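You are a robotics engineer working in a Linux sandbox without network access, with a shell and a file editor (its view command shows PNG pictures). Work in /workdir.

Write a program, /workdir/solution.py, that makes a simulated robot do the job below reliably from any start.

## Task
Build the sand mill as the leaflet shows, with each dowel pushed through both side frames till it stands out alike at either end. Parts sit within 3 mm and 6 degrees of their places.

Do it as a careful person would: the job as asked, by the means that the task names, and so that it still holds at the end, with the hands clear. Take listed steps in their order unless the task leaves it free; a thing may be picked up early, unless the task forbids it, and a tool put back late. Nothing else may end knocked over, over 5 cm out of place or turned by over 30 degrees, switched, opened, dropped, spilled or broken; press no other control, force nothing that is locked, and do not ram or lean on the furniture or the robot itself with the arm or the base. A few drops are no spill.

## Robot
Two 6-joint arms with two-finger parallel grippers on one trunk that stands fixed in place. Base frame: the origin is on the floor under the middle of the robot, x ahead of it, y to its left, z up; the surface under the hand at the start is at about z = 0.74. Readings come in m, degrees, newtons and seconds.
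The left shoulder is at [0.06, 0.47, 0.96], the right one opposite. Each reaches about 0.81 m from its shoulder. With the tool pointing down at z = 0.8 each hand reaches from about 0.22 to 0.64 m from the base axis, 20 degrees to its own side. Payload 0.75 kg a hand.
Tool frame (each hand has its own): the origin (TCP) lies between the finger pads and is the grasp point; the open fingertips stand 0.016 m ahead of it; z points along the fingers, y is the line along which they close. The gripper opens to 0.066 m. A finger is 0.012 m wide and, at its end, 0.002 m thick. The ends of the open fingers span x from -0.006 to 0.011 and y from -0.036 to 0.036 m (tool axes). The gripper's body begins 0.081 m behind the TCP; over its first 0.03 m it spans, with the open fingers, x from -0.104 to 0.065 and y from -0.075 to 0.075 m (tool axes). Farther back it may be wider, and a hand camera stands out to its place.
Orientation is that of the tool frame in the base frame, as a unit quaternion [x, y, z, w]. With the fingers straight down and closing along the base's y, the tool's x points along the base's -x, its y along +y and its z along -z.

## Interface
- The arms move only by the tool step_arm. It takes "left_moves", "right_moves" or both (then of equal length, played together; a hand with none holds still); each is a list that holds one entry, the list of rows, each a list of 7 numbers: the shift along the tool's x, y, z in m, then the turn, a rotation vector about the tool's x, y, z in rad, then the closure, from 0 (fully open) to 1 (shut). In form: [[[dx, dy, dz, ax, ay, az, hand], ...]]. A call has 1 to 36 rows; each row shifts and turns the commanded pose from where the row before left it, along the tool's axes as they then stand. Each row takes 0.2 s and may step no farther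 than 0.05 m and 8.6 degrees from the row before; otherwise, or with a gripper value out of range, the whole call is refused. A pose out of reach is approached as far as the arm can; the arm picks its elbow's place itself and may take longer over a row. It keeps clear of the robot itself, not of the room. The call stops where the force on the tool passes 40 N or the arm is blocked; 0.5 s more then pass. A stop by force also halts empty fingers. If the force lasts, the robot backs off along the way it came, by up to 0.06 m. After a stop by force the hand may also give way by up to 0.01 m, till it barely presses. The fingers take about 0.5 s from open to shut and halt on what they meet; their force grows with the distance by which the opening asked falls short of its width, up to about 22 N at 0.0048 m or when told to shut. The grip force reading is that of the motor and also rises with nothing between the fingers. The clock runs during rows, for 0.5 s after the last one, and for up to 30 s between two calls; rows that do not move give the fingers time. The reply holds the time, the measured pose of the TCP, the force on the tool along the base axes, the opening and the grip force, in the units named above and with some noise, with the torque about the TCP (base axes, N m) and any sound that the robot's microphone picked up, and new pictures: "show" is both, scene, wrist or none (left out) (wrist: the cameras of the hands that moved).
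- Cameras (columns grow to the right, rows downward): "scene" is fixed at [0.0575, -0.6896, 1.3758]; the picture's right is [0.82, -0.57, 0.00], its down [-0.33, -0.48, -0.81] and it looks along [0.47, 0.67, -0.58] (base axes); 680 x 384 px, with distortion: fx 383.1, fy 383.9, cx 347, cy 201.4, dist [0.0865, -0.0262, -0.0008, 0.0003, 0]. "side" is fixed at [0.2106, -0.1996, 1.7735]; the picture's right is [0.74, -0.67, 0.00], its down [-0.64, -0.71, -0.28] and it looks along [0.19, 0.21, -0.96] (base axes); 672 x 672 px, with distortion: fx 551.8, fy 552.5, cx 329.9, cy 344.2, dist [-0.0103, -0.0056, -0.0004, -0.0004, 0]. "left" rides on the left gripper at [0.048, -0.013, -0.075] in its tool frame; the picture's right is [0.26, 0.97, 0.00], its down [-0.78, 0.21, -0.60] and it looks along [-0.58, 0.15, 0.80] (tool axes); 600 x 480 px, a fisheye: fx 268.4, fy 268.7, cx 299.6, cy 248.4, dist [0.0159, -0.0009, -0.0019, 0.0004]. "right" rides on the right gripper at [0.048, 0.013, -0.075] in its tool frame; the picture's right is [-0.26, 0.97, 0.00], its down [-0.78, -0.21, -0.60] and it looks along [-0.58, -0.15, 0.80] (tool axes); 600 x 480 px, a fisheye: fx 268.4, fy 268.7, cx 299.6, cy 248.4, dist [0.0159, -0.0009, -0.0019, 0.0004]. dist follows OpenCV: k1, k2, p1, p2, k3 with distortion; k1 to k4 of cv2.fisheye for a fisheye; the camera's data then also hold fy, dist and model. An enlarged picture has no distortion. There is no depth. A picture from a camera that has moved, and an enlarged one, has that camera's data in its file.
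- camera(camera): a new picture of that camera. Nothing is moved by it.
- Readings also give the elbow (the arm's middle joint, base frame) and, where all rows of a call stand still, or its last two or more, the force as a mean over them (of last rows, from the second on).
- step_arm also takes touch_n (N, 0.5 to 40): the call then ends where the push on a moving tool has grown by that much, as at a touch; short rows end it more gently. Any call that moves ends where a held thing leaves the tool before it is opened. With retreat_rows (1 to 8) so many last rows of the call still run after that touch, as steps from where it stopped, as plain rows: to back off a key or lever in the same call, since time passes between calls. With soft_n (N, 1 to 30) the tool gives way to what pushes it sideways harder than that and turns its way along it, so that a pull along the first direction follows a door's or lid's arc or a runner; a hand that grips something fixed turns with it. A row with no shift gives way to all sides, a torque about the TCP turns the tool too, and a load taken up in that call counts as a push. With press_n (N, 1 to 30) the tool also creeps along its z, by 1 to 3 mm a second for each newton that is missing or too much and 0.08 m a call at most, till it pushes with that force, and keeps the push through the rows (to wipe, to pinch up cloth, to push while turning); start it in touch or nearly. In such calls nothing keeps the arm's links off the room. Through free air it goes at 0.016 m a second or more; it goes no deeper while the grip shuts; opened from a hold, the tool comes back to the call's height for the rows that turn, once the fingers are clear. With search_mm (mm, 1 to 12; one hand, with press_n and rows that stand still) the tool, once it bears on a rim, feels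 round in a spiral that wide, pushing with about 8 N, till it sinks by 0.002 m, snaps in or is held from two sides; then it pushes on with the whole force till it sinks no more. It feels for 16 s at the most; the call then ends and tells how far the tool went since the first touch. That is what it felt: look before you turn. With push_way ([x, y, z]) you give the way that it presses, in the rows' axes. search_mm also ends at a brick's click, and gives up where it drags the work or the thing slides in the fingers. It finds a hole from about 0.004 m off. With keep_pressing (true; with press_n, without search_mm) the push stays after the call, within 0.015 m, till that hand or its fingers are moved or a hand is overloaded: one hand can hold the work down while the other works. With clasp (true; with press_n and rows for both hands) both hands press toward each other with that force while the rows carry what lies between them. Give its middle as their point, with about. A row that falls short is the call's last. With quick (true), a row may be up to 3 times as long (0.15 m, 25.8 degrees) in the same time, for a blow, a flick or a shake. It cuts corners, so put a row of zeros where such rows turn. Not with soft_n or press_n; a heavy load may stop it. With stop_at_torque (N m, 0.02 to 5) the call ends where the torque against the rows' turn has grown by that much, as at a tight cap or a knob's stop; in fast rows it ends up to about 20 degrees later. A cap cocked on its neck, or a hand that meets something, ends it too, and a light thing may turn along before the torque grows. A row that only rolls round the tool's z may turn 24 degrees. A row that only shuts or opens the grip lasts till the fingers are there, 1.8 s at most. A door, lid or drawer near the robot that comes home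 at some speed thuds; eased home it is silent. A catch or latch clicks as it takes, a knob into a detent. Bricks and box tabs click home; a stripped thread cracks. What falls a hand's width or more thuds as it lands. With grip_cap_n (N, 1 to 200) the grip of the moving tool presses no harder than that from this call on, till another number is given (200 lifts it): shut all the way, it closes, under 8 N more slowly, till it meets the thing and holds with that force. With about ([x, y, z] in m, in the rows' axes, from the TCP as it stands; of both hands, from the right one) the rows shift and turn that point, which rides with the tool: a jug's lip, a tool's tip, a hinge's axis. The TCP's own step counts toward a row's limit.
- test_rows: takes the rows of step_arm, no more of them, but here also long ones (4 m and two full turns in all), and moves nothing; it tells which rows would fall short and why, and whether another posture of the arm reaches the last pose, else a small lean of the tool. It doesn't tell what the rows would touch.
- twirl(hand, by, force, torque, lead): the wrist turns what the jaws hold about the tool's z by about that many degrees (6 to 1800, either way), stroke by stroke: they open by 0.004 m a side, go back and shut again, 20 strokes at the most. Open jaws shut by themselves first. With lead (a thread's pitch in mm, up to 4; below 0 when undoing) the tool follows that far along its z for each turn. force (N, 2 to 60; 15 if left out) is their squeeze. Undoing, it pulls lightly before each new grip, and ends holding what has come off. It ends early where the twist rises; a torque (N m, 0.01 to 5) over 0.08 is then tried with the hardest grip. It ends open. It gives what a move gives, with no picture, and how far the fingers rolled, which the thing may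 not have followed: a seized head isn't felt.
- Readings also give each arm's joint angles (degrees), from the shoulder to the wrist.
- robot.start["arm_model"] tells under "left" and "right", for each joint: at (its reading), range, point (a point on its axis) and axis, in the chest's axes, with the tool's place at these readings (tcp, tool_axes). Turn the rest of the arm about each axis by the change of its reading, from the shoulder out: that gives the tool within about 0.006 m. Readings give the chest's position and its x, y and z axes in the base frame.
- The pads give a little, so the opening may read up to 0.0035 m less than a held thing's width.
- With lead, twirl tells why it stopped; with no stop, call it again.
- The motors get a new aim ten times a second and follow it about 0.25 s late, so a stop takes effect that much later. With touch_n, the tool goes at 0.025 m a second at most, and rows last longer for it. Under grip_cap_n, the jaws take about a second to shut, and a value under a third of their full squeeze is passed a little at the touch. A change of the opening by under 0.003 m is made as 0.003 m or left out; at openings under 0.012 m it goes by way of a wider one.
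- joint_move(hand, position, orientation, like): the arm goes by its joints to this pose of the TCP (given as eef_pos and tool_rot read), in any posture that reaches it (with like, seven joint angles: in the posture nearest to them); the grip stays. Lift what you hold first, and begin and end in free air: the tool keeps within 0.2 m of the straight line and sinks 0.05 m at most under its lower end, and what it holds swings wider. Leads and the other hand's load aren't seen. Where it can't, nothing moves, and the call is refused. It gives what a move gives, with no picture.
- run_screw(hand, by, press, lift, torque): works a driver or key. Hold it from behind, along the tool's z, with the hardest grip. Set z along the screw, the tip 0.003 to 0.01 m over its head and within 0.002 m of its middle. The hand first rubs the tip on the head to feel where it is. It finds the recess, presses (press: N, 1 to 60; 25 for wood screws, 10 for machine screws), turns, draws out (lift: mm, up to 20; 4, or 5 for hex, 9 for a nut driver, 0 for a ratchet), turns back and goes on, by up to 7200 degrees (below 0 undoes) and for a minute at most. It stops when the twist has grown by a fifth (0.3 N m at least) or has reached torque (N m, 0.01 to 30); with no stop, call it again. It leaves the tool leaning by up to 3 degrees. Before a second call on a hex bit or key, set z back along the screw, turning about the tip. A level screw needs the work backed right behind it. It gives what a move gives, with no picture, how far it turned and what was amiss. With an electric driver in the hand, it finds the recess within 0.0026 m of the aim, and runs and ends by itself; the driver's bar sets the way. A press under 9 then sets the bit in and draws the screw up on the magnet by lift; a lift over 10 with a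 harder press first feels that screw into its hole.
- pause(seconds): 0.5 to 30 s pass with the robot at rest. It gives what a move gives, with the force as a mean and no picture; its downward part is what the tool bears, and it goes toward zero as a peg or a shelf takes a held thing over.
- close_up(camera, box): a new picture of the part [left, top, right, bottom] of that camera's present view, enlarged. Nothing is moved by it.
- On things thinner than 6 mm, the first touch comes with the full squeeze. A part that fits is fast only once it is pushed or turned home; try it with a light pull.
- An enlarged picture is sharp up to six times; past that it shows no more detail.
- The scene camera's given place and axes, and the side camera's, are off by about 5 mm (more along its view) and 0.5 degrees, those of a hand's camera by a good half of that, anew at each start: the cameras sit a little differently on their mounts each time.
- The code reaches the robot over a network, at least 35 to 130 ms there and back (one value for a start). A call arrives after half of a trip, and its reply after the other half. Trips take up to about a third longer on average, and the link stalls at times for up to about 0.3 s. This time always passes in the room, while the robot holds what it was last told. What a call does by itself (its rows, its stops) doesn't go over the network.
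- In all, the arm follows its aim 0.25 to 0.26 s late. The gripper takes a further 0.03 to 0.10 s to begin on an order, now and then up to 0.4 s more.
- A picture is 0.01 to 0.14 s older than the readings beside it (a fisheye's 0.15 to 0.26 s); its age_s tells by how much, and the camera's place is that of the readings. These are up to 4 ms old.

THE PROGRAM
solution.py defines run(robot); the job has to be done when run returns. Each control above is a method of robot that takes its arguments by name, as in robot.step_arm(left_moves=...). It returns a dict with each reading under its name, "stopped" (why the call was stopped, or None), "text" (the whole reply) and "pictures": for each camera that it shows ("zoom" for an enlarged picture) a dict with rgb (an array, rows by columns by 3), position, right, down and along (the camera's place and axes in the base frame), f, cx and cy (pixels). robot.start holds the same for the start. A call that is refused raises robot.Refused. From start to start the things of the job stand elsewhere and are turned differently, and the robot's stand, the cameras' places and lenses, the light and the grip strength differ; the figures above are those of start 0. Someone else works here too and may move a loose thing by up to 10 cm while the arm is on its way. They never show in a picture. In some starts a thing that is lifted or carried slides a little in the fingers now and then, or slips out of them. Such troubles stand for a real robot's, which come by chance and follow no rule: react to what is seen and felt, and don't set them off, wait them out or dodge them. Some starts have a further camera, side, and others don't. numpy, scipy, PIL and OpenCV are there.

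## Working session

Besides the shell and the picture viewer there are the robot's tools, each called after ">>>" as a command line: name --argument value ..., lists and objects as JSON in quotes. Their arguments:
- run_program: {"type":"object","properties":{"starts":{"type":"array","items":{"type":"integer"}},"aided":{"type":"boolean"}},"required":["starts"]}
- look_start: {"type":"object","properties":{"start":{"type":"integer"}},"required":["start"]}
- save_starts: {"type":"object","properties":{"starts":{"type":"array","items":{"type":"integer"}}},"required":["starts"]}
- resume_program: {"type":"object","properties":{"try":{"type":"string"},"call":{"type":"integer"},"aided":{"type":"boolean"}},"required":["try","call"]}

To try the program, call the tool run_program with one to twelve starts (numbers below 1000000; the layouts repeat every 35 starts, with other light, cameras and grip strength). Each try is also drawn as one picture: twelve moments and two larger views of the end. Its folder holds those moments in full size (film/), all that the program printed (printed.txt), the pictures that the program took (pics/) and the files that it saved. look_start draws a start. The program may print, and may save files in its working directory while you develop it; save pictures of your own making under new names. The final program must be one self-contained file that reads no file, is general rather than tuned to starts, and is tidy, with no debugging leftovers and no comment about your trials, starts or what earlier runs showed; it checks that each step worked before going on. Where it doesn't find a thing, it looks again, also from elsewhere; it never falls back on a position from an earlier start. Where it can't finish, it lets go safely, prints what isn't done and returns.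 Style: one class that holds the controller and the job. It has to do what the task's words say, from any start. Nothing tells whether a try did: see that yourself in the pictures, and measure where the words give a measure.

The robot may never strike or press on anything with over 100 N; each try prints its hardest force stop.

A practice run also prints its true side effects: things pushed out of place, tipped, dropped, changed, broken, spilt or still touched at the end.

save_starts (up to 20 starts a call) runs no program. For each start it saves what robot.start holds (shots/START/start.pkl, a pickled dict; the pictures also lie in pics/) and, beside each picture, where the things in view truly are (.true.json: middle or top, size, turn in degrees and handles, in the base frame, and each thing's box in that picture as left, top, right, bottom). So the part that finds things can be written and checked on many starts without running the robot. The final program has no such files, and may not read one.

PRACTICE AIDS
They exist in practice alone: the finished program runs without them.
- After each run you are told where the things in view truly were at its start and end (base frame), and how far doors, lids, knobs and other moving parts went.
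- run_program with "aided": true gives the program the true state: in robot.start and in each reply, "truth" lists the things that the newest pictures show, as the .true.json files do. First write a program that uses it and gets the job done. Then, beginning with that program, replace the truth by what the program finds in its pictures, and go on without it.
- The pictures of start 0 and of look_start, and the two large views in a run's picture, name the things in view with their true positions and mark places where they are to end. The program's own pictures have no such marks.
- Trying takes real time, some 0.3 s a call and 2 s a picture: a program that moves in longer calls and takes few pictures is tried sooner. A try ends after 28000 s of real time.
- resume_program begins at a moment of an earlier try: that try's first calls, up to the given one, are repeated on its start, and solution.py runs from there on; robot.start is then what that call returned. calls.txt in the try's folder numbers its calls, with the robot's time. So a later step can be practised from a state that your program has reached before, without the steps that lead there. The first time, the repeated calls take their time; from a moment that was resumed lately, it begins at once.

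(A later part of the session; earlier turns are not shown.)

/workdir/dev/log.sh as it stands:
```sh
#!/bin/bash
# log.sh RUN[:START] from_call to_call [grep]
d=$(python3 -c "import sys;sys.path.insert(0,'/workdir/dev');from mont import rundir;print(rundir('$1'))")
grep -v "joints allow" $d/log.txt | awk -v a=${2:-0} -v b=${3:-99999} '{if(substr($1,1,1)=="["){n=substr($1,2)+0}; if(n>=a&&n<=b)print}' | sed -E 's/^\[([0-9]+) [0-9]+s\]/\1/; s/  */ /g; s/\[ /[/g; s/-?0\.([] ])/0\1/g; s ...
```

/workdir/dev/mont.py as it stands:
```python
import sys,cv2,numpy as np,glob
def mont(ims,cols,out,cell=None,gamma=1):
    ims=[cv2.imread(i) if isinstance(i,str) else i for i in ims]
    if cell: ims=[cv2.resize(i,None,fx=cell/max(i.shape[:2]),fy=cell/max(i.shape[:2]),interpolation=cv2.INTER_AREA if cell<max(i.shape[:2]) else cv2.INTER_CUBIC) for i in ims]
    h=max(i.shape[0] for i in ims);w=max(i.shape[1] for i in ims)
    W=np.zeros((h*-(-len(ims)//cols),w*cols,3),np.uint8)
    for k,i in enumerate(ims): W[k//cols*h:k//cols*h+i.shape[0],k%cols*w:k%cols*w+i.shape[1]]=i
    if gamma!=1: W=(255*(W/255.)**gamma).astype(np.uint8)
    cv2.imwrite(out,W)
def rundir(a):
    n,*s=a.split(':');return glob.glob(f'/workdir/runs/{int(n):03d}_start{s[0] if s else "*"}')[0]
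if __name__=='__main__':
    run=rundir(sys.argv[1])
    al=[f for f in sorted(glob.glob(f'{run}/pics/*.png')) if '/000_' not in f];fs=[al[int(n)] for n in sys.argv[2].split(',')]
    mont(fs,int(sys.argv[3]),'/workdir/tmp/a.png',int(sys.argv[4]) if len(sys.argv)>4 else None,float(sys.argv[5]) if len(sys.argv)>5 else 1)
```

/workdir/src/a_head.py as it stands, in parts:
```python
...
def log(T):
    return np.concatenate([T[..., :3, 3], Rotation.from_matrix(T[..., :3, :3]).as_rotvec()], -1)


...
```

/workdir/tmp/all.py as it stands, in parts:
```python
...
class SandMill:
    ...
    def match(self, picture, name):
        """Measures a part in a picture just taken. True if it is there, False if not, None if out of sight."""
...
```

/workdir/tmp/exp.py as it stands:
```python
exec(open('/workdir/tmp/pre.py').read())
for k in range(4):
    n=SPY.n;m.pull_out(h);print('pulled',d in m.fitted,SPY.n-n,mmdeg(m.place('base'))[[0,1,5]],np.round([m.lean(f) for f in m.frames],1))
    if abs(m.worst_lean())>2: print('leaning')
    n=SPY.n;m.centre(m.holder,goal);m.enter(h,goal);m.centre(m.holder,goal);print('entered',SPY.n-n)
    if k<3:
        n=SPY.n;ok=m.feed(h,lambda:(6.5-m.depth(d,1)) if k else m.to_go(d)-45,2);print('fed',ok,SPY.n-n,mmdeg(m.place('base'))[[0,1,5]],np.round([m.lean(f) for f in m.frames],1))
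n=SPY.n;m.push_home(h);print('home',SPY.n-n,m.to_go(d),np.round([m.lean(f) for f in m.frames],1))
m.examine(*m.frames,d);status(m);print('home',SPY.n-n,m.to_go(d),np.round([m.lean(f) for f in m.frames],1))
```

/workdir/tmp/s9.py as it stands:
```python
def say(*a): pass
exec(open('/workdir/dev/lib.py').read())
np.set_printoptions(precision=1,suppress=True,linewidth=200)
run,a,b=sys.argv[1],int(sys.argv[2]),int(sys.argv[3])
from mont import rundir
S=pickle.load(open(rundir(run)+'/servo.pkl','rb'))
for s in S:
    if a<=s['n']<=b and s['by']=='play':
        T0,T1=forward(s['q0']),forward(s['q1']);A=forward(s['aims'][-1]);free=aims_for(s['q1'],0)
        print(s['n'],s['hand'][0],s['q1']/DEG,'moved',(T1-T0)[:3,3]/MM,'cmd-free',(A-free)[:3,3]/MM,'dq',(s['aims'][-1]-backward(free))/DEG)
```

```bash
cd /workdir && cat src/d_arm.py && cat dev/harness.py dev/x_all.py dev/lib.py
```

```text
# ---------------------------------------------------------------- the arms

HANDS = ("left", "right")
OTHER = {"left": "right", "right": "left"}
SIDE = {"left": 1, "right": -1}
JOINT_SIGNS = {"left": np.array([-1, 1, 1, -1, 1, -1]), "right": np.ones(6)}
# The range that is used: inside the stops, and clear of a straight elbow and a straight wrist.
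JOINT_LOW = np.array([-100, -99, 22, -170, 15, -170]) * DEG
JOINT_HIGH = np.array([100, 66, 170, 170, 121, 170]) * DEG
UPPER_ARM, FOREARM, HAND = np.array([0.05955, 0, 0.3]), 0.3, 0.1997
FULL_OPENING = 66
PARKED = {hand: np.array([15 * SIDE[hand], -45, 115, 0, 75, 0]) * DEG for hand in HANDS}
COMPLIANCE = np.array([0.2, 0.165, 0.143, 0.5, 0.5, 0.5]) * DEG


def chain(q):
    """Each joint's axes, the elbow, the wrist and the tool's pose, all seen from the shoulder."""
    turns = [spin(2, q[..., 0])]
    for joint, axis in enumerate((1, 1, 2, 1, 2), 1):
        turns.append(turns[-1] @ spin(axis, q[..., joint]))
    elbow = turns[1] @ UPPER_ARM
    wrist = elbow + FOREARM * turns[2][..., 2]
    return turns, elbow, wrist, pose(wrist + HAND * turns[5][..., 2], turns[5])


def forward(q):
    return chain(q)[3]


def jacobian(q):
    """How the tool moves, in its own axes, with each joint."""
    turns, elbow, wrist, T = chain(q)
    axes = np.array([turn[:, axis] for turn, axis in zip(turns, (2, 1, 1, 2, 1, 2))])
    levers = T[:3, 3] - np.array([0 * elbow, 0 * elbow, elbow, wrist, wrist, wrist])
    return np.c_[np.cross(axes, levers) @ T[:3, :3], axes @ T[:3, :3]].T


def backward(T):
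    """The posture for a pose of the tool; not a number where the arm is too short."""
    wrist = T[..., :3, 3] - HAND * T[..., :3, 2]
    upper, kink = norm(UPPER_ARM), np.arctan2(UPPER_ARM[0], UPPER_ARM[2])
    cosine = (norm(wrist) ** 2 - upper ** 2 - FOREARM ** 2) / (2 * upper * FOREARM)
    bend = np.arccos(np.where(np.abs(cosine) < 1, cosine, np.nan))
    waist = np.arctan2(wrist[..., 1], wrist[..., 0])
    shoulder = (np.arctan2(norm(wrist[..., :2]), wrist[..., 2]) - kink
                - np.arctan2(FOREARM * np.sin(bend), upper + FOREARM * np.cos(bend)))
    M = spin(1, -shoulder - bend - kink) @ spin(2, -waist) @ T[..., :3, :3]
    return np.stack([waist, shoulder, bend + kink, np.arctan2(M[..., 1, 2], M[..., 0, 2]),
                     np.arccos(np.clip(M[..., 2, 2], -1, 1)), np.arctan2(M[..., 2, 1], -M[..., 2, 0])], -1)


def wrist_reach(q):
    """How far the wrist is ahead of the waist's axis; right over it, the waist's angle would be undefined."""
    return UPPER_ARM[0] * np.cos(q[..., 1]) + UPPER_ARM[2] * np.sin(q[..., 1]) + FOREARM * np.sin(q[..., 1] + q[..., 2])


def strain(q):
    """A cost that grows toward the ends of the joints' range; infinite beyond them."""
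    room = np.minimum(q - JOINT_LOW, JOINT_HIGH - q) / (np.array([20, 12, 25, 25, 20, 25]) * DEG)
    room[..., 0] = np.minimum(room[..., 0], (wrist_reach(q) - 0.07) / 0.04)
    room = np.nan_to_num(room, nan=-1)
    return np.where(room.min(-1) < 0, np.inf, (np.maximum(1 - room, 0) ** 2).sum(-1))


def aims_for(q, way):
    """The poses to ask for, so that the soft joints, which sag and stick, come to these postures going that way."""
    turns, elbow, wrist, T = chain(q)
    weights = ((elbow / 2, 7.8, 2), ((elbow + wrist) / 2, 6.9, 4), (0.55 * wrist + 0.45 * T[..., :3, 3], 7.8, 6))
    torque = np.zeros(q.shape)
    for joint, (axis, pivot) in enumerate(((1, 0), (1, elbow), (2, wrist), (1, wrist)), 1):
        for place, weight, joints in weights:
            if joint < joints:
                torque[..., joint] -= weight * np.cross(turns[joint][..., axis], place - pivot)[..., 2]
    friction = (np.abs(torque) * [0, 0.118, 0.11, 0, 0, 0] + [0.16, -0.02, 0, 0.1, 0.17, 0.12]) * DEG
    return forward(q - torque * COMPLIANCE + way * friction)


def finger_section(depth):
    """Across a finger, that many millimetres behind its tip: x from and to, y from and to."""
    half, middle = np.interp(depth, (0, 66, 74), (5.5, 27.5, 19)), np.interp(depth, (0, 66), (3.5, 0.5))
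    return middle - half, middle + half, 0.1 * min(depth, 66), np.interp(depth, (0, 49, 66), (2, 23.6, 25.5))


def finger_balls():
    balls = []
    for depth in (1.5, 5, 10, 16, 24, 34, 46, 60, 76):
        x0, x1, y0, y1 = finger_section(depth)
        radius = (y1 - y0) / 2
        count = 1 + int(np.ceil((x1 - x0 - 2 * radius) / (radius + 4)))
        balls += [(x, y0 + radius, 16 - depth, radius) for x in np.linspace(x0 + radius, x1 - radius, count)]
    return np.array(balls)


def finger_shape(sign):
    depths = (0, 20, 49, 66, 88)
    return shape([], [np.vstack([block(*finger_section(d), 16 - d, 16 - d) for d in ends]) * [1, sign, 1]
                      for ends in zip(depths, depths[1:])])


def palm_shape(sign):
    return shape([], [block(-20, 20, -75, 75, -100, -73), block(47, 66, -10 - 13 * sign, 10 - 13 * sign, -95, -75),
                      block(-104, -55, -21, 21, -133, -90), block(-55, 0, -15, 15, -135, -105),
                      block(-30, 30, -32, 32, -220, -100)])


FINGER_BALLS = finger_balls()
FINGERS = {sign: finger_shape(sign) for sign in (1, -1)}
PALMS = {hand: palm_shape(SIDE[hand]) for hand in HANDS}
LINK = shape([], [block(-30, 45, -35, 35, -20, 300)])
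FURNITURE = shape([], [block(100, 1100, -900, 900, 700, 740), block(-200, 172, -620, 620, 770, 835),
                       block(-40, 140, 380, 560, 835, 1000), block(-40, 140, -560, -380, 835, 1000)])
SITE = shape([], [block(-132, 132, -86, 86, -18, 170)])
UNKNOWN = shape([], [block(200, 1100, -900, 900, 500, 740)])


def hand_balls(hand, opening):
    """Balls (x, y, z, radius; tool axes, metres) that fill the gripper, opened that many millimetres."""
    finger = FINGER_BALLS + [0, opening / 2, 0, 0]
    palm = [(x, y, -87, 16) for x in (-7, 7) for y in np.linspace(-62, 62, 7)]
    palm += [(x, y, z, 14) for x in (-91, -68) for y in (-9, 9) for z in (-103, -120)]
    palm += [(56, -13 * SIDE[hand], -85, 16), (33, 0, -88, 9), (-40, 0, -122, 17)]
    palm += [(0, 0, z, 36) for z in (-128, -165, -200)]
    return np.vstack([finger, finger * [1, -1, 1, 1], palm]) * MM


def box_gaps(points, boxes):
    """The distance of each point from the nearest of the boxes (negative inside)."""
    poses, sizes = boxes
    flat = points.reshape(-1, 3).astype(np.float32)
    low, high = flat.min(0), flat.max(0)
    reach = (np.abs(poses[:, :3, :3]) @ sizes[:, :3, None])[..., 0] + 0.08
    near = ((poses[:, :3, 3] + reach > low) & (poses[:, :3, 3] - reach < high)).all(1)
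    gaps = np.full(len(flat), 0.08, np.float32)
    for back, (a, b, c, radius) in zip(inv(poses[near]).astype(np.float32), sizes[near].astype(np.float32)):
        x, y, z = np.abs(back[:3, :3] @ flat.T + back[:3, 3:])
        x, y, z = x - (a - radius), y - (b - radius), z - c
        side = np.hypot(np.maximum(x, 0), np.maximum(y, 0)) + np.minimum(np.maximum(x, y), 0) - radius
        np.minimum(gaps, np.hypot(np.maximum(side, 0), np.maximum(z, 0)) + np.minimum(np.maximum(side, z), 0), gaps)
    return gaps.reshape(points.shape[:-1])


def boxes_of(shapes):
    return np.concatenate([T @ form["boxes"] for form, T in shapes]), np.concatenate([form["sizes"] for form, _ in shapes])


def joined(*boxes):
    return tuple(map(np.concatenate, zip(*boxes)))


def hand_shapes(hand, tool, opening):
    return [*((FINGERS[s], tool @ shift(y=s * opening / 2)) for s in (1, -1)), (PALMS[hand], tool)]


def pace(path, speed=1.0):
    """The running length of a path of postures, in rows at that share of the full speed."""
    T = forward(path)
    steps = np.maximum(norm(np.diff(T[:, :3, 3], axis=0)) / 0.036, np.abs(np.diff(path, axis=0)).max(1) / (8 * DEG))
    steps = np.maximum(steps, norm(log(inv(T[:-1]) @ T[1:])[:, 3:]) / (7 * DEG))
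    return np.r_[0, np.cumsum(steps)] / speed


def resample(path, lengths, at):
    return np.stack([np.interp(at, lengths, joint) for joint in path.T], -1)


def between(a, b, count):
    return a + np.linspace(0, 1, count)[:, None] * (b - a)


def straight(A, B, count):
    """Poses along the straight line from A to B."""
    share = np.linspace(0, 1, count)[:, None]
    turn = Rotation.from_rotvec(share * log(inv(A) @ B)[3:]).as_matrix()
    return pose(A[:3, 3] + share * (B - A)[:3, 3], A[:3, :3] @ turn)


def pointing(azimuth, tilt, roll):
    """The tool leaning from straight down toward an azimuth; at roll 0 its camera is on the upper side."""
    return about(2, azimuth) @ about(1, -np.asarray(tilt)) @ about(0, 180) @ about(2, roll)


def backing(tool, line):
    """The vector along that line which leads back from the tool."""
    return line * -np.sign(tool[..., :3, 2] @ line)[..., None]
import pickle, os, sys, time, json, traceback
sys.path[:0]=['/workdir','/workdir/dev']
exec(open('/workdir/dev/truth.py').read())
np.set_printoptions(precision=2,suppress=True,linewidth=200)
def mmdeg(T): return np.round(log(T)/np.r_[[MM]*3,[DEG]*3],1)
class Spy:
    def __init__(s,r): s.r=r;s.start=r.start;s.Refused=r.Refused;s.n=0;s.pic=0;s.t=0;s.truth=[]
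    known=[];over=False
    def dog(s,truth):
        for x in truth:
            same=[y for y in s.known if y['name']==x['name']];d=[np.abs(np.subtract(x['centre'],y['centre'])).max() for y in same]
            if x['name'] in('leaflet',) or x['centre'][2]>0.95 or (d and min(d)<0.0025): continue
            if WATCH and d and min(d)<0.02: s.known.remove(same[int(np.argmin(d))]);say('  MOVED',x['name'],same[int(np.argmin(d))]['centre'],'->',x['centre'],x.get('tilt'))
            s.known.append(x)
    def __getattr__(s,k):
        f=getattr(s.r,k)
        def g(**a):
            if s.t>LIMIT and not s.over: s.over=True;raise Failure('dev time limit')
            s.n+=1;out=f(**a);s.t=out.get('t',s.t)
            if out.get('pictures'): s.pic+=1;s.truth=out.get('truth',[])
            if k=='step_arm' and WATCH: s.dog(s.r.camera(camera='scene').get('truth') or [])
            else: s.dog(out.get('truth') or [])
            if k in('step_arm','joint_move'):
                extra=[l for l in out['text'].split('\n') if not l.startswith(('t:','left_','right_','chest','truth','left joints','right joints')) and l.strip()]
                if extra or out['stopped']: say('  TEXT',out['stopped'],' | '.join(extra)[:300])
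            return out
        return g
LIMIT=3200
WATCH=os.path.exists('/workdir/tmp/watch')
LOG=open('log.txt','w');SPY=None;MATCHES=[]
def say(*a):
    print(f'[{SPY.n} {SPY.t:.0f}s]',*a,file=LOG,flush=True)
def wrap(name,after=None):
    f=getattr(SandMill,name)
    def g(self,*a,**k):
        say(name,*[x for x in a if isinstance(x,(str,int,np.integer,list))and len(str(x))<60]);t=time.process_time()
        out=f(self,*a,**k)
        if after: after(self,out,*a,**k)
        return out
    setattr(SandMill,name,g)
def state(self,out,hand,*a,**k):
    say('   ->',hand,'tcp',self.place(hand)[:3,3]/MM,'open %.1f'%self.opening[hand],'F',self.reply[hand+'_ft_force'],'grip',self.reply[hand+'_finger_force'])
for _n in('go','watch','pick','check_hold','let_go','hand_over','fetch','line_up','push_home','nudge','brace','settle','examine','move','seat','axle','pin','put_aside','survey','find','review','recover','withdraw','clear_site','place_base','finish','resume','pull_out','take_up','gauge','survey_anew','check_seat','lay_down','empty_hands','step_aside'): wrap(_n)
for _n in('grip','press'): wrap(_n,state)
_trim=SandMill.trim
def trim(self,hand,T,*a,**k):
    d=mmdeg(inv(T)@self.place(hand));_trim(self,hand,T,*a,**k);say('  trim',hand,d,'->',mmdeg(inv(T)@self.place(hand)))
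SandMill.trim=trim
_match=SandMill.match
def match(self,picture,name):
    cam=picture['hand']+' camera';guess=inv(self.place(cam))@self.place(name);doubt=self.doubt(name,cam)+MODEL_ERROR
    screens=self.screens(picture['hand'],self.place(cam),but=[name])
    jolt=self.jolt(name);out=_match(self,picture,name);f=self.last_fit
    MATCHES.append(dict(pic=picture['number'],name=name,kind=self.kind[name],guess=guess,doubt=doubt,jolt=jolt,out=out,pose=f and f['pose'],
        screens=[(next(k for k,v in FORMS.items() if v['solids'] is s),T,m) for s,T,m in screens]))
    say(f"  m{len(MATCHES)-1} p{picture['number']} {picture['hand'][0]}{'' if picture.get('model')=='fisheye' else 'z'} {name}: {out}",*([f"{'WIDE' if f.get('jolted') else ''} sh {f['share']:.2f}/{f['weakest']:.2f} n {f['count']} sur {f.get('surprise',0):.0f}",mmdeg(inv(guess)@f['pose'])] if f else []))
    return out
SandMill.match=match
PICS={}
_develop=SandMill.develop
def develop(self,hand,picture):
    out=_develop(self,hand,picture);out['number']=SPY.pic
    PICS[SPY.pic]={k:v for k,v in picture.items() if k!='rgb'}|{'table':self.table_tone[hand],'hand':hand,'eye':self.place(hand+' camera')}
    return out
SandMill.develop=develop
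FORMS=dict(SHAPES,f1=FINGERS[1],f2=FINGERS[-1],pl=PALMS['left'],pr=PALMS['right'],link=LINK)
SERVO=[]
_send=SandMill.send
def send(self,aims,**k):
    before=dict(self.q);_send(self,aims,**k)
    for h,p in aims.items(): SERVO.append(dict(n=SPY.n,hand=h,q0=before[h],q1=self.q[h],aims=backward(p),load=self.held(h),by=[f.name for f in traceback.extract_stack() if f.name in('trim','line','go','press','set_opening','send','play')][0]))
SandMill.send=send
def save(m,tag):
    pickle.dump(({k:v for k,v in m.__dict__.items() if k not in('robot','last_fit','fitted','lens','reply')}|{'fitted':list(m.fitted)},SPY.n,tag),open(f'state_{tag}.pkl','wb'));say('SAVED',tag)
def start_number(): return int(os.getcwd().split('start')[-1].split('_')[0])
def begin(robot):
    global SPY
    SPY=Spy(robot);SPY.dog(robot.start.get('truth') or [])
    if robot.start['t']>0:
        d,SPY.n,tag=pickle.load(open(open('/workdir/tmp/resume.txt').read().strip(),'rb'))
        m=SandMill.__new__(SandMill);m.__dict__.update(d);m.robot=SPY;m.take(robot.start)
        return m,tag
    return SandMill(SPY),None
def steps(m,tag,todo):
    names=[n for n,_ in todo]
    try:
        for n,f in todo[names.index(tag)+1 if tag else 0:]:
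            f();save(m,n)
    except Exception as e:
        print('FAILED',repr(e));say(traceback.format_exc())
    pickle.dump(MATCHES,open('matches.pkl','wb'));pickle.dump(SERVO,open('servo.pkl','wb'))
def truth_init(m):
    import tools_layout
    d=os.getcwd();os.chdir('/workdir');P=true_parts(tools_layout.things(int(d.split('start')[-1].split('_')[0])%35));os.chdir(d);n={}
    for kind,T in P:
        n[kind]=n.get(kind,0)+1
        m.add(kind+(f' {n[kind]}' if kind in('frame','dowel','red') else ''),None,T,spread((1,1,.3),(.3,.3,1)),kind)

def status(m):
    B=inv(m.place('base'));out=[]
    for n,k in m.kind.items():
        if m.carried_by(m.parent[n],'base'):
            T=B@m.place(n);out.append(f"{n} {np.round(T[:3,3]/MM,1)}"+(f" lean {-np.degrees(T[1,2]):.1f}" if k=='frame' else ''))
    say('STATUS',*out)
    if 'truth' not in m.robot.start: return
    t=m.robot.camera(camera='scene').get('truth') or [];b=[x for x in t if x['name']=='mill base']
    if b:
        Bt=inv(pose(b[0]['centre'])@about(2,b[0]['yaw'])@shift(z=9))
        say('TRUTH',*[f"{x['name'][-5:]} {np.round(apply(Bt,x['centre'])/MM)}"+(f" t{x['tilt']}" if 'frame' in x['name'] else '') for x in t if x is not b[0] and 'tray' not in x['name'] and np.abs(apply(Bt,x['centre'])[:2]).max()<.08])
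exec(open('/workdir/dev/harness.py').read())
def dump():
    for n,v in(('matches',MATCHES),('pics',PICS),('servo',SERVO)): pickle.dump(v,open(n+'.pkl','wb'))
def checkpoint(name):
    f=getattr(SandMill,name)
    def g(self,*a,**k):
        try: return f(self,*a,**k)
        finally: save(self,f'{SPY.n}_{name}');dump()
    setattr(SandMill,name,g)
for _n in('survey','place_base','seat','axle','pin','recover'): checkpoint(_n)
def run(robot):
    m,tag=begin(robot)
    try:
        done=m.build();m.finish()
        print('DONE' if done else 'NOT DONE',list(m.fitted),'t',SPY.t,'calls',SPY.n,'cpu',time.process_time())
    except Exception as e:
        print('FAILED',repr(e));say(traceback.format_exc())
    dump()
import sys,glob,pickle,time
sys.path.insert(0,'/workdir/dev');sys.path.insert(0,'/workdir')
open('/workdir/tmp/all.py','w').write(''.join(open(_f).read() for _f in sorted(glob.glob('/workdir/src/*.py'))))
exec(compile(open('/workdir/tmp/all.py').read(),'/workdir/tmp/all.py','exec'))
np.set_printoptions(precision=4,suppress=True,linewidth=200)
from mont import mont
def cam_T(p): return pose(p['position'],Rotation.from_matrix(np.array([p['right'],p['down'],p['along']]).T).as_matrix())
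def mmdeg(T): return np.round(log(T)/np.r_[[MM]*3,[DEG]*3],2)
def draw(pic,items,scale=2,crop=True):
    im=cv2.resize(pic['rgb'][:,:,::-1],None,fx=scale,fy=scale,interpolation=cv2.INTER_CUBIC);al=[]
    for sh,T,hide in items:
        m=marks(pic,sh,T,hide,10000)
        if m is None: continue
        for u,n in zip(m['pixel'],m['normal']):
            c=(u+.5)*scale-.5;t=np.array([-n[1],n[0]])*2
            cv2.line(im,tuple(((c-t)*16).astype(int)),tuple(((c+t)*16).astype(int)),(255,0,255) if scale>2 else (0,255,0),1 if scale>2 else 2,cv2.LINE_AA,4);al.append(c)
    if crop and al:
        a=np.maximum(np.min(al,0)-30,0).astype(int);b=(np.max(al,0)+30).astype(int);im=im[a[1]:b[1],a[0]:b[0]]
    return im
exec(open('/workdir/dev/truth.py').read())
from tools_layout import things as layout_things
class FakeRobot:
    def __init__(s,start): s.start=start
def set_q(m,q,opening):
    for h in HANDS:
        block=m.block[h];keep=np.exp(-np.abs(q[h]-m.q[h]).sum()/0.8)
        m.cover[block]*=keep;m.cover[:,block]*=keep
        m.loosen(h,(1-keep**2)*spread(.35,.1)+spread(.05,.015));m.local[h]=exp(keep*log(m.local[h]))
        m.local[h+' arm']=forward(q[h]+m.offsets[h]);m.q[h]=q[h];m.opening[h]=opening[h]
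def fake(s):
    m=SandMill(FakeRobot(pickle.load(open(f'/workdir/shots/{s}/start.pkl','rb'))));n={}
    for kind,T in true_parts(layout_things(s)):
        n[kind]=n.get(kind,0)+1
        m.add(kind+(f' {n[kind]}' if kind in('frame','dowel','red') else ''),None,T,spread(.5,.5),kind)
    return m
def state(run,tag):
    from mont import rundir
    d=rundir(run);f=sorted(glob.glob(f'{d}/state_{tag}*.pkl'))[0];D=pickle.load(open(f,'rb'))[0]
    m=SandMill.__new__(SandMill);m.__dict__.update(D);m.fitted=dict.fromkeys(D['fitted'])
    st=pickle.load(open('/workdir/shots/0/start.pkl','rb'));m.lens={h:st['pictures'][h] for h in HANDS};return m
if 'say' not in dir():
    def say(*a): print(*a)
```

```bash
cd /workdir && export OMP_NUM_THREADS=1 OPENBLAS_NUM_THREADS=1; python3 tmp/s11.py 058:83 605 720 | cut -c1-200; python3 tmp/s9.py 058:83 605 720 | cut -c1-200; W=150 dev/log.sh 058:83 263 495 "FED|ENTERED|twist"
```

```text
611 gap 44.0 row 0 end 44.0 ball [   0.    0. -128.   36.] in other [ 13.1 234.8 -25.4] dir [0. 0. 0.] cmd-free [ 1.2  0.2 -5.4] tcp [366.2 -32.9 860.6]
621 gap 44.0 row 0 end 44.0 ball [   0.    0. -128.   36.] in other [ 10.1 231.4 -24.7] dir [0. 0. 0.] cmd-free [-0.5  2.1 -3.8] tcp [367.7 -30.9 859. ]
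624 gap 44.0 row 0 end 44.0 ball [   0.    0. -128.   36.] in other [ 10.8 228.9 -24.8] dir [0. 0. 0.] cmd-free [-1.9  1.6 -3.4] tcp [369.6 -28.  858.4]
627 gap 44.0 row 0 end 44.0 ball [   0.    0. -128.   36.] in other [ 15.1 228.9 -24.9] dir [0. 0. 0.] cmd-free [ 1.5  0.4 -4.3] tcp [368.1 -31.7 859.6]
635 gap 44.0 row 0 end 44.0 ball [   0.    0. -128.   36.] in other [ 12.3 229.3 -29.1] dir [0. 0. 0.] cmd-free [-0.6  2.7 -4.1] tcp [370.3 -29.9 860.5]
638 gap 44.0 row 0 end 44.0 ball [   0.    0. -128.   36.] in other [ 13.9 227.4 -29.5] dir [0. 0. 0.] cmd-free [-1.3  3.  -5.1] tcp [372.  -28.2 861.7]
641 gap 44.0 row 0 end 44.0 ball [   0.    0. -128.   36.] in other [ 15.3 228.7 -29.2] dir [0. 0. 0.] cmd-free [ 1.3  0.4 -4.5] tcp [370.6 -32.1 860.9]
652 gap 44.0 row 0 end 44.0 ball [   0.    0. -128.   36.] in other [ 12.1 228.4 -26.6] dir [0. 0. 0.] cmd-free [ 0.3  1.9 -4. ] tcp [370.6 -29.4 860.3]
655 gap 44.0 row 0 end 44.0 ball [   0.    0. -128.   36.] in other [ 10.3 225.7 -26.7] dir [0. 0. 0.] cmd-free [-0.5  2.6 -4. ] tcp [371.4 -27.5 860.1]
658 gap 44.0 row 0 end 44.0 ball [   0.    0. -128.   36.] in other [ 13.7 226.7 -26.7] dir [0. 0. 0.] cmd-free [ 1.5  0.1 -3.8] tcp [370.8 -31.  860.1]
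665 gap 44.0 row 0 end 44.0 ball [   0.    0. -128.   36.] in other [  8.4 228.6 -26.8] dir [0. 0. 0.] cmd-free [-0.7  1.8 -4.6] tcp [372.  -28.1 860.5]
668 gap 44.0 row 0 end 44.0 ball [   0.    0. -128.   36.] in other [ 12.6 226.  -26.7] dir [0. 0. 0.] cmd-free [-1.1  2.  -4. ] tcp [373.6 -25.5 859.9]
671 gap 44.0 row 0 end 44.0 ball [   0.    0. -128.   36.] in other [ 16.1 226.4 -26.9] dir [0. 0. 0.] cmd-free [ 1.1  1.1 -5. ] tcp [374.  -29.9 861.2]
680 gap 44.0 row 0 end 44.0 ball [   0.    0. -128.   36.] in other [ 14.1 227.1 -26.3] dir [0. 0. 0.] cmd-free [-0.7  1.4 -4.1] tcp [375.9 -26.7 860.1]
683 gap 44.0 row 0 end 44.0 ball [   0.    0. -128.   36.] in other [ 14.9 223.9 -26.8] dir [0. 0. 0.] cmd-free [-0.4  2.4 -4.4] tcp [375.9 -24.6 860.7]
686 gap 44.0 row 0 end 44.0 ball [   0.    0. -128.   36.] in other [ 15.1 224.7 -26.7] dir [0. 0. 0.] cmd-free [ 2.   0.9 -3.9] tcp [374. -29. 860.]
697 gap 44.0 row 0 end 44.0 ball [   0.    0. -128.   36.] in other [ 13.5 224.7 -30.5] dir [0. 0. 0.] cmd-free [-0.2  1.8 -4.5] tcp [374.4 -26.5 861. ]
700 gap 44.0 row 0 end 44.0 ball [   0.    0. -128.   36.] in other [ 14.6 222.1 -30.3] dir [0. 0. 0.] cmd-free [-2.2  2.3 -2.9] tcp [377.  -24.2 859.2]
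703 gap 44.0 row 0 end 44.0 ball [   0.    0. -128.   36.] in other [ 17.3 220.  -30. ] dir [0. 0. 0.] cmd-free [-0.9  2.8 -3.7] tcp [377.5 -22.5 859.8]
706 gap 44.0 row 0 end 44.0 ball [   0.    0. -128.   36.] in other [ 18.2 218.4 -29.9] dir [0. 0. 0.] cmd-free [-2.1  2.3 -4. ] tcp [379.2 -20.3 860.1]
709 gap 44.0 row 0 end 44.0 ball [   0.    0. -128.   36.] in other [ 20.5 216.5 -29.5] dir [0. 0. 0.] cmd-free [-1.7  2.5 -2.9] tcp [380.5 -18.4 858.6]
712 gap 44.0 row 0 end 44.0 ball [   0.    0. -128.   36.] in other [ 22.6 217.6 -29.1] dir [0. 0. 0.] cmd-free [ 0.8  0.5 -4.5] tcp [380.3 -22.5 860.1]
720 gap 44.0 row 0 end 44.0 ball [   0.    0. -128.   36.] in other [ 14.5 217.8 -34.3] dir [0. 0. 0.] cmd-free [-0.5  3.  -4.3] tcp [381.  -20.9 861.6]
other axes [[ 1.   0.1  0. ]
 [ 0.1 -1.   0.1]
 [ 0.  -0.1 -1. ]] own axes [[-0.8  0.2 -0.6]
 [ 0.3  1.  -0. ]
 [ 0.5 -0.2 -0.8]]
611 r [ 41.6  30.2 108.   98.2  38.6  51.5] moved [0.7 3.8 1.9] cmd-free [ 1.2  0.2 -5.4] dq [-0.2  1.  -0.6 -0.4  0.4  0.2]
621 r [ 41.7  30.8 107.4  98.   38.5  51.8] moved [ 1.4  2.5 -1.8] cmd-free [-0.5  2.1 -3.8] dq [ 0.2  0.7 -0.4  0.2  0.1  0.1]
624 r [ 41.9  31.2 106.6  98.   38.3  51.8] moved [ 1.9  2.9 -0.5] cmd-free [-1.9  1.6 -3.4] dq [ 0.2  0.5 -0.3 -0.1  0.2  0.6]
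627 r [ 41.5  30.7 107.4  97.9  38.9  52. ] moved [-1.5 -3.7  1.2] cmd-free [ 1.5  0.4 -4.3] dq [-0.2  0.8 -0.7 -0.8  0.3  0.5]
635 r [ 41.6  30.8 106.3  95.3  38.3  54.8] moved [2.2 2.  1.1] cmd-free [-0.6  2.7 -4.1] dq [ 0.2  0.8 -0.7 -0.3  0.1  0.6]
638 r [ 41.6  31.  105.5  94.2  38.3  56.1] moved [1.8 1.7 1.2] cmd-free [-1.3  3.  -5.1] dq [ 0.3  1.  -0.6 -0.   0.2  0.2]
641 r [ 41.1  30.8 106.1  93.8  39.   55.5] moved [-1.4 -3.9 -0.8] cmd-free [ 1.3  0.4 -4.5] dq [-0.1  0.8 -0.4  0.2  0.2  0.1]
652 r [ 41.7  30.8 105.8  93.9  38.   55.7] moved [ 0.1  2.6 -0.4] cmd-free [ 0.3  1.9 -4. ] dq [ 0.1  0.8 -0.5  0.1  0.2  0.2]
655 r [ 41.9  31.  105.6  94.4  37.6  55.4] moved [ 0.8  1.9 -0.2] cmd-free [-0.5  2.6 -4. ] dq [ 0.1  0.9 -0.7 -0.4  0.3  0.8]
658 r [ 41.4  30.8 106.   94.1  38.4  55.1] moved [-0.6 -3.5  0. ] cmd-free [ 1.5  0.1 -3.8] dq [-0.2  0.7 -0.5 -0.4  0.3  0.7]
665 r [ 41.7  31.  105.5  94.1  37.9  55.4] moved [1.  2.7 0.5] cmd-free [-0.7  1.8 -4.6] dq [ 0.2  0.7 -0.4  0.  -0.   0.4]
668 r [ 41.8  31.5 104.6  93.3  37.7  56.4] moved [ 1.6  2.6 -0.6] cmd-free [-1.1  2.  -4. ] dq [ 0.1  0.8 -0.5 -0.1  0.4  0.4]
671 r [ 41.2  31.1 104.9  92.2  38.7  56.5] moved [ 0.4 -4.4  1.3] cmd-free [ 1.1  1.1 -5. ] dq [-0.1  1.  -0.7 -0.1  0.4  0.4]
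680 r [ 41.2  31.8 103.9  92.   38.8  56.5] moved [ 1.9  3.2 -1.1] cmd-free [-0.7  1.4 -4.1] dq [ 0.2  0.6 -0.4 -0.2 -0.   0.6]
683 r [ 41.6  31.8 103.6  91.7  38.3  57.5] moved [0.  2.2 0.6] cmd-free [-0.4  2.4 -4.4] dq [ 0.1  0.9 -0.7 -0.3  0.3  0.4]
686 r [ 41.2  31.4 104.6  92.   38.8  56.4] moved [-1.9 -4.4 -0.6] cmd-free [ 2.   0.9 -3.9] dq [-0.2  0.9 -0.7 -0.4  0.3  0.6]
697 r [ 41.8  31.2 103.8  89.5  37.4  59.8] moved [0.4 2.8 1.1] cmd-free [-0.2  1.8 -4.5] dq [ 0.1  0.9 -0.4  0.4  0.3 -0.2]
700 r [ 41.7  31.9 102.9  89.4  37.6  59.6] moved [ 2.6  2.3 -1.7] cmd-free [-2.2  2.3 -2.9] dq [ 0.3  0.5 -0.2  0.2  0.1  0.5]
703 r [ 41.8  32.1 102.4  88.9  37.6  60. ] moved [0.5 1.7 0.6] cmd-free [-0.9  2.8 -3.7] dq [ 0.2  0.9 -0.6 -0.   0.4  0.6]
706 r [ 41.8  32.5 101.6  88.5  38.   60.6] moved [1.7 2.2 0.3] cmd-free [-2.1  2.3 -4. ] dq [ 0.3  0.7 -0.3  0.1  0.2  0.4]
709 r [ 41.8  33.1 100.8  88.   38.1  61.3] moved [ 1.2  2.  -1.4] cmd-free [-1.7  2.5 -2.9] dq [ 0.2  0.6 -0.4  0.1  0.3  0.1]
712 r [ 41.2  32.7 101.4  88.   39.1  60.6] moved [-0.1 -4.1  1.4] cmd-free [ 0.8  0.5 -4.5] dq [-0.   0.7 -0.3  0.1  0.   0.1]
720 r [ 41.8  32.2 100.6  84.2  37.3  64.8] moved [0.4 1.7 1.8] cmd-free [-0.5  3.  -4.3] dq [ 0.1  1.  -0.8 -0.   0.5  0.3]
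417 twist 12 5.5
420 ENTERED 0.13 71.07 [-0.1 -0.1] [372.8 90.4 0.2]
421 twist 12 5.0
424 FED 0 0 left 46.5 [0.2 -66.2 -0.6 0.8 -0.1] [0.4 -1. 1.1] [-0.1 -0.1] [372.9 90.5 0.2]
424 twist 12 5.0
427 FED 0 0 left 43.3 [0.1 -63.9 -0.5 1.1 -0.2] [0.5 -0.5 1. ] [0 1.8] [373.8 89.9 0.5]
427 twist 12 5.0
430 FED 0 0 left 38.3 [0.1 -58.7 -0.7 1.4 0.3] [0 -0.7 0.9] [-0.1 1.2] [373.6 89.9 0.4]
430 twist 12 5.0
433 FED 0 0 left 33.5 [0 -53.8 -0.6 1.5 0.4] [0 -0.7 0.8] [-0.1 0.9] [373.6 89.9 0.4]
433 twist 12 5.0
436 FED 0 0 left 28.8 [0.3 -49.3 -0.5 1.6 0.4] [0.3 -0.7 0.8] [-0.2 1.3] [373.9 90.1 0.4]
436 twist 12 5.0
439 FED 0 0 left 24.6 [-0.1 -45.1 -0.6 2. 0.2] [0 -0.6 0.8] [-0.2 1.2] [374.1 90.1 0.5]
439 twist 12 5.0
442 FED 0 0 left 20.0 [-0.1 -40.4 -0.5 1.9 0.4] [-0.2 -0.5 0.7] [-0.2 1. ] [374.1 90.1 0.5]
442 twist 12 5.0
445 FED 0 0 left 14.4 [-0.1 -35. -0.3 2.2 0.7] [0 -0.4 0.7] [-0.2 1.5] [374.1 90.1 0.5]
445 twist 12 5.0
448 FED 0 0 left 9.2 [-0.2 -29.6 -0.2 3. 0.8] [-0.2 -0.4 0.7] [-0.2 1.1] [374.2 90.1 0.4]
448 twist 12 5.0
451 FED 0 0 left 5.6 [-0.2 -25.4 0 2.6 0.6] [0 -1.3 0.7] [1.5 1.4] [374.2 90.2 0.5]
451 twist 12 5.0
454 FED 0 0 left 5.2 [-0.3 -23.6 0 3.1 0.1] [-0.1 -2.5 0.6] [3.2 0.5] [375.1 91.6 1.1]
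454 twist 12 5.0
457 FED 1 1 left 1.5 [0 -19.8 -0.4 0.8 0.6] [-0.4 -2.4 0.7] [3.6 0.7] [376.5 91.9 0.3]
469 twist 12 5.0
472 FED 0 0 left 16.0 [-0.1 -16. -0.2 0.5 0.1] None [-0.4 -0.8] [376.6 94.8 1.1]
472 twist 12 5.0
475 FED 0 0 left 11.7 [0.1 -11.7 -0.2 0.5 0 ] None [-0.3 -0.4] [376.6 94.9 1.1]
475 twist 12 5.0
478 FED 0 0 left 6.3 [0.1 -6.3 -0.1 0.3 0 ] None [-0.3 0.1] [376.4 95. 1.1]
478 twist 12 5.0
481 FED 0 0 left 1.4 [0 -1.4 -0.1 0.2 0 ] None [-0.3 -0.3] [376.6 95. 1.1]
481 twist 12 1.6
484 FED 0 0 left -1.0 [0.3 1. 0 0.2 0.1] None [-0.3 0.2] [376.8 94.9 1.2]
484 twist 12 -1.2
487 FED 1 0 left -0.3 [-0.1 0.3 -0.1 0.3 0 ] None [-0.3 -0.7] [376.6 94.9 1.1]
```

View /workdir/runs/058_start83/film/07_927s.png

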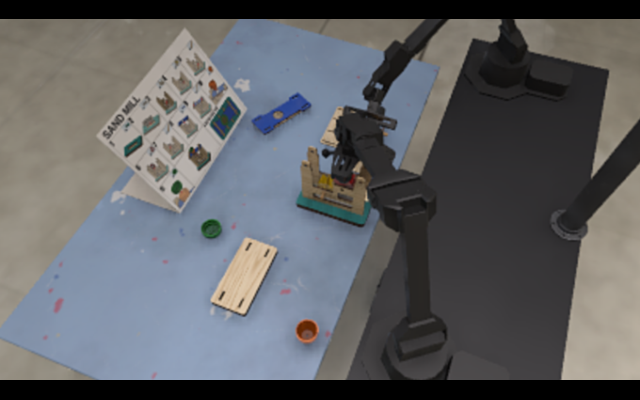

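```bash
cd /workdir
cat > tmp/s12.py <<'E'
import re,glob,sys,numpy as np
np.set_printoptions(precision=1,suppress=True,linewidth=200)
for d in sorted(sum((glob.glob(f'/workdir/runs/{r}_start*') for r in sys.argv[1:]),[])):
    try: L=open(d+'/log.txt').read().split('\n')
    except: continue
    cur=None;holder=None;what=None
    def flush():
        global cur
        if cur and cur['rows']:
            R=cur['rows'];b0=cur['b0'];b1=R[-1][1];yaw=np.radians(b0[2])
            w=[r for r in R if r[2]]
            sh={'left':np.array([60,470]),'right':np.array([60,-470])}
            way=np.array([-np.sin(yaw),np.cos(yaw)]);p='right' if holder=='left' else 'left'
            if way@(b0[:2]-sh[p])<0: way=-way
            ang=lambda v:np.degrees(np.arctan2(way[0]*v[1]-way[1]*v[0],way@v))
            bw=w[-1][1] if w else b0
            lat=np.array([way[1],-way[0]]);lat*=np.sign(lat[0])
            print(d[-11:],cur['what'][:16].ljust(16),'hold',holder[0],'b',b0,'ang p %3.0f h %3.0f'%(ang(b0[:2]-way*90-sh[p]),ang(sh[holder]-b0[:2])),'n',len(w),len(R)-len(w),'drag lat %.1f along %.1f'%((bw-b0)[:2]@lat,(bw-b0)[:2]@way),'then',np.round([(b1-bw)[:2]@lat,(b1-bw)[:2]@way],1))
        cur=None
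    for l in L:
        m=re.search(r'SITE .* (left|right) tried',l)
        if m: holder=m.group(1)
        m=re.match(r'\[\d+ \d+s\] (axle|pin) (.*)',l)
        if m: flush();what=m.group(2)
        if 'ENTERED' in l:
            flush();cur=dict(what=what,rows=[],b0=np.array(re.findall(r'\[([^\[\]]*)\]',l)[-1].split(),float))
        if 'FED' in l and cur is not None:
            cur['rows'].append((l,np.array(re.findall(r'\[([^\[\]]*)\]',l)[-1].split(),float),'None' not in l))
        if 'SETBACK' in l and cur: cur['what']='FAIL '+cur['what'];flush()
    flush()
E
python3 tmp/s12.py 054 058 | grep -v " pin\| low p\| high p" | cut -c1-170; cat tmp/pre.py; cat dev/x_jam.py
```

```text
054_start69 dowel 4 low axle hold l b [306.8 135.5   0.2] ang p -26 h  36 n 12 5 drag lat 2.2 along 3.3 then [0.3 0.2]
054_start69 dowel 3 high axl hold l b [308.9 139.    0.5] ang p -26 h  36 n 18 4 drag lat 0.8 along 10.1 then [0.4 0.2]
054_start69 FAIL dowel 1 hig hold l b [311.7 148.7   3.3] ang p -29 h  35 n 0 31 drag lat 0.0 along 0.0 then [-3.1 -1.5]
054_start70 FAIL dowel 4 low hold r b [367.9 -44.6   0.7] ang p  35 h -37 n 17 0 drag lat 5.2 along -3.4 then [0. 0.]
054_start70 dowel 3 high axl hold r b [381.9 -49.5  -0.1] ang p  37 h -37 n 15 4 drag lat 1.2 along 1.5 then [ 0.6 -0.5]
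054_start71 dowel 1 low axle hold l b [ 370.8  107.6 -165.1] ang p -49 h  26 n 14 6 drag lat 2.1 along 1.3 then [0.8 0.1]
054_start71 dowel 2 high axl hold l b [ 372.9  109.2 -165.1] ang p -49 h  26 n 13 4 drag lat 0.1 along -0.1 then [-0.4 -0.1]
054_start72 dowel 4 low axle hold l b [397.5  90.  -14.6] ang p -19 h  56 n 13 4 drag lat 2.0 along 3.1 then [0.4 0.1]
054_start72 dowel 3 high axl hold l b [401.5  93.1 -14.2] ang p -20 h  56 n 18 4 drag lat -0.1 along 0.2 then [-0.8 -0. ]
054_start74 dowel 1 low axle hold r b [ 416.  -133.2   15.1] ang p  18 h -62 n 14 4 drag lat 3.2 along 5.9 then [0.8 0.1]
054_start74 dowel 2 high axl hold r b [ 420.6 -138.3   13.3] ang p  20 h -61 n 12 5 drag lat 6.8 along 7.7 then [ 7.4 10.6]
054_start74 FAIL dowel 4 hig hold r b [ 440.2 -154.8   11.1] ang p  23 h -61 n 0 13 drag lat 0.0 along 0.0 then [0.2 0.1]
054_start75 dowel 1 low axle hold l b [415.7 122.4  -0.2] ang p -35 h  46 n 10 6 drag lat 1.3 along -0.1 then [-0.1  0.1]
054_start75 dowel 2 high axl hold l b [417.5 124.   -0. ] ang p -35 h  46 n 12 3 drag lat 1.5 along 3.0 then [0.7 0.3]
054_start77 dowel 4 low axle hold l b [311.3  31.9  -0.1] ang p -31 h  30 n 13 4 drag lat -0.5 along -0.2 then [0.1 0.2]
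054_start77 FAIL dowel 3 hig hold l b [310.5  34.5  -0.2] ang p -31 h  30 n 36 13 drag lat 14.0 along 2.5 then [14.5 29.5]
058_start83 dowel 4 low axle hold l b [372.8  90.4   0.2] ang p -34 h  39 n 12 6 drag lat 3.7 along 1.5 then [0.1 3. ]
058_start83 FAIL dowel 3 hig hold l b [377.2  96.    1.2] ang p -35 h  39 n 21 0 drag lat 15.1 along -0.6 then [0. 0.]
058_start87 FAIL dowel 1 low hold l b [415.2 121.3 -15.1] ang p -18 h  61 n 21 0 drag lat 9.1 along 12.3 then [0. 0.]
058_start87 FAIL dowel 2 hig hold l b [444.4 171.3 -19.9] ang p -13 h  72 n 10 6 drag lat 0.2 along 0.2 then [0.2 0.1]
058_start88 dowel 4 low axle hold l b [365.5 106.2 179.8] ang p -32 h  40 n 12 4 drag lat 0.5 along -0.5 then [-0.   0.1]
058_start88 dowel 3 high axl hold l b [ 365.8  107.4 -180. ] ang p -32 h  40 n 13 3 drag lat 5.4 along 8.6 then [0.2 0.1]
058_start89 dowel 4 low axle hold r b [329.6 -61.4   0. ] ang p  31 h -33 n 12 4 drag lat 2.8 along 3.1 then [ 0.3 -0.2]
058_start89 dowel 3 high axl hold r b [333.2 -65.6  -0.5] ang p  32 h -34 n 10 3 drag lat 0.8 along 0.4 then [ 0.2 -0. ]
058_start90 dowel 4 low axle hold r b [414.8 -73.9 -14.4] ang p  54 h -27 n 14 5 drag lat -0.8 along -0.6 then [-0.8  0. ]
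058_start90 dowel 3 high axl hold r b [413.5 -73.8 -14.2] ang p  54 h -28 n 14 4 drag lat 0.4 along 1.5 then [ 0.2 -0.1]
h=OTHER[m.holder];d,w=m.held(h),m.held(m.holder)
hole=('low axle','high axle')[WHEELS.index(w)]
def target(): return m.across_frames(*HOLES[hole])
roll=nearest(symmetries('dowel',5),inv(target())@m.place(d))
goal=lambda: target()@roll
m.fitted={k:(goal if k in(d,w) else None) for k in m.fitted}
m.lens={k:m.robot.camera(camera=k)['pictures'][k] for k in HANDS};m.adrift={*HANDS};m.resting=dict(m.q)
for k in HANDS: m.take(m.robot.step_arm(**{k+'_moves':[[[0,0,0,0,0,0,1]]*3]},grip_cap_n=200))
report(m,'start')
exec(open('/workdir/dev/harness.py').read())
def dump():
    for n,v in(('matches',MATCHES),('pics',PICS),('servo',SERVO)): pickle.dump(v,open(n+'.pkl','wb'))
def report(m,tag,look=True):
    h=OTHER[m.holder];d,w=m.held(h),m.held(m.holder);goal=m.fitted[d]
    if look:
        m.track(h);m.loosen(w,m.slip(w,.5,2));m.look(m.holder,w)
    G=goal();D=inv(G)@m.place(d);W=inv(G)@m.place(w);ax=W[:3,1]*np.sign(W[1,1])
    Gb=pose(G[:3,3],m.place('base')[:3,:3]*np.sign(G[:3,1]@m.place('base')[:3,1])*[1,1,0]+m.place('base')[:3,:3]*[0,0,1])
    D=inv(Gb)@m.place(d);W=inv(Gb)@m.place(w);ax=W[:3,1]*np.sign(W[1,1]);H=inv(Gb)@m.place(h);K=inv(Gb)@m.place(m.holder)
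    print(tag,'dowel',np.round(D[:3,3]/MM,1),'dir',np.round(D[[0,2],1]/DEG,1),'wheel',np.round(W[:3,3]/MM,1),np.round(ax[[0,2]]/DEG,1),'in %.1f'%((D[1,3]-W[1,3])/MM+68),'hand y %.1f'%(H[1,3]/MM),'lean',np.round([m.lean(f) for f in m.frames],1),'base',mmdeg(m.place('base'))[[0,1,5]],'F',np.round(np.array(m.reply[h+'_ft_force'])@Gb[:3,:3],1),np.round(np.array(m.reply[m.holder+'_ft_force'])@Gb[:3,:3],1))
def run(robot):
    m,tag=begin(robot)
    try:
        exec(open('/workdir/tmp/exp.py').read(),globals()|{'m':m})
    except Exception as e:
        print('FAILED',repr(e),traceback.format_exc()[-600:])
    dump()
```

```bash
cd /workdir && W=160 dev/log.sh 058:87 0 99999 "SETBACK|SITE|FOUND|^[0-9]+ (seat|axle|pin|put_aside|resume|pull_out)" | head -60
```

```text
20 FOUND base [437.7 27.9 758. 0 0 86.9] 6.8
20 FOUND deck [675.8 -154.2 752. -0.5 0.3 -66.9] 30.9
20 FOUND frame 1 [565.2 359.8 757.9 -0.1 -0.1 -86.9] 25.4
20 FOUND frame 2 [619.4 363. 758.1 0.1 -0.1 -86.9] 21.2
20 FOUND hopper [710.5 303.6 740.1 -0.1 0 0 ] 13.1
20 FOUND sieve [371. 186.4 740.1 0 0 0 ] 5.1
20 FOUND yellow [571.9 15.5 766.8 0.7 0 -72. ] 16.3
20 FOUND red [352.8 -372.7 766. 0 -0.7 31.5] 11.2
20 FOUND dowel 1 [372.7 -139.2 755. 0.6 -0.6 -92.5] 7.8
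20 FOUND dowel 2 [370.1 -183.2 755.2 0.9 -0.9 -92.8] 8.1
20 FOUND dowel 3 [368. -226.7 755.2 0 0 -92.8] 3.0
20 FOUND dowel 4 [365.9 -270.5 754.8 -0.2 0.3 -92.7] 4.9
20 FOUND cradle [504.9 -215.4 740 0 0 90.3] 12.6
20 FOUND leaflet [766.7 3.5 756.4 -0.7 2. -0.4] 16.7
20 FOUND tray [338. -30.5 740 0 0 89.8] 11.5
20 SITE 9.3 [415. 120 -15.] left tried 301 of 2067
20 put_aside sieve
23 SETBACK ("the sieve isn't where it was", 'sieve') ['assemble', 'g', 'g', 'place_base', 'g', 'clear_site', 'g', 'put_aside', 'g', 'move', 'g', 'fetch', 'g', '
29 FOUND sieve [429.5 257.9 740.9 1. 2.9 -17.8] 6.0
39 SITE 7.8 [415. 120 -15.] left tried 35 of 2077
64 SITE 4.7 [416.8 119. -15.1] left tried 2 of 2078
64 seat tray 12 ['base'] base
118 seat frame 1 11 ['base'] base
166 seat frame 2 11 ['base'] base
236 axle dowel 1 low axle yellow
243 put_aside yellow left
469 SETBACK ("the dowel 1 doesn't go through",) ['assemble', 'g', 'g', 'axle', 'g', 'push_home'] 
491 resume dowel 1
551 SETBACK ("the dowel 1 doesn't go home",) ['g', 'g', 'recover', 'g', 'settle', 'g', 'resume', 'g', 'push_home'] 
719 resume dowel 1
757 axle dowel 2 high axle red
764 put_aside red left
832 SETBACK ('the arm stopped in row 22 (right hand): the held thing left the tool; the commanded pose is now the measured one',) ['assemble', 'g', 'g', 'axle',
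841 FOUND dowel 2 [456.6 -31.5 747.4 -3.9 -3.1 76.6] 6.4
851 axle dowel 2 high axle red
1048 seat deck 27 ['frame 1', 'frame 2'] base
1048 SETBACK ('the deck is out of reach', 'deck') ['assemble', 'g', 'g', 'seat', 'g', 'fetch'] 
1058 FOUND deck [676.5 -152.1 750.7 0 0.3 -67. ] 10.8
1073 seat deck 27 ['frame 1', 'frame 2'] base
1073 SETBACK ('the deck is out of reach', 'deck') ['assemble', 'g', 'g', 'seat', 'g', 'fetch'] 
1080 FOUND deck [676.5 -151.7 751.1 0.3 0 -66.9] 13.4
1093 seat deck 27 ['frame 1', 'frame 2'] base
1093 SETBACK ('the deck is out of reach', 'deck') ['assemble', 'g', 'g', 'seat', 'g', 'fetch'] 
1100 FOUND deck [676.5 -151.9 751. 0.3 0.2 -66.8] 12.3
1115 seat deck 27 ['frame 1', 'frame 2'] base
1115 SETBACK ('the deck is out of reach', 'deck') ['assemble', 'g', 'g', 'seat', 'g', 'fetch'] 
1122 FOUND deck [676.8 -151.9 751.3 0.1 0.2 -66.9] 9.9
1137 seat deck 27 ['frame 1', 'frame 2'] base
1137 SETBACK ('the deck is out of reach', 'deck') ['assemble', 'g', 'g', 'seat', 'g', 'fetch'] 
1144 FOUND deck [676.5 -152. 751.2 0.2 0.2 -66.9] 13.2
1159 seat deck 27 ['frame 1', 'frame 2'] base
1159 SETBACK ('the deck is out of reach', 'deck') ['assemble', 'g', 'g', 'seat', 'g', 'fetch'] 
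1166 FOUND deck [676.6 -151.9 751.2 0.2 0.1 -66.9] 12.2
1181 seat deck 27 ['frame 1', 'frame 2'] base
1181 SETBACK ('the deck is out of reach', 'deck') ['assemble', 'g', 'g', 'seat', 'g', 'fetch'] 
1188 FOUND deck [676.7 -152.1 750.7 0.2 0.1 -67. ] 10.3
1203 seat deck 27 ['frame 1', 'frame 2'] base
1203 SETBACK ('the deck is out of reach', 'deck') ['assemble', 'g', 'g', 'seat', 'g', 'fetch'] 
```

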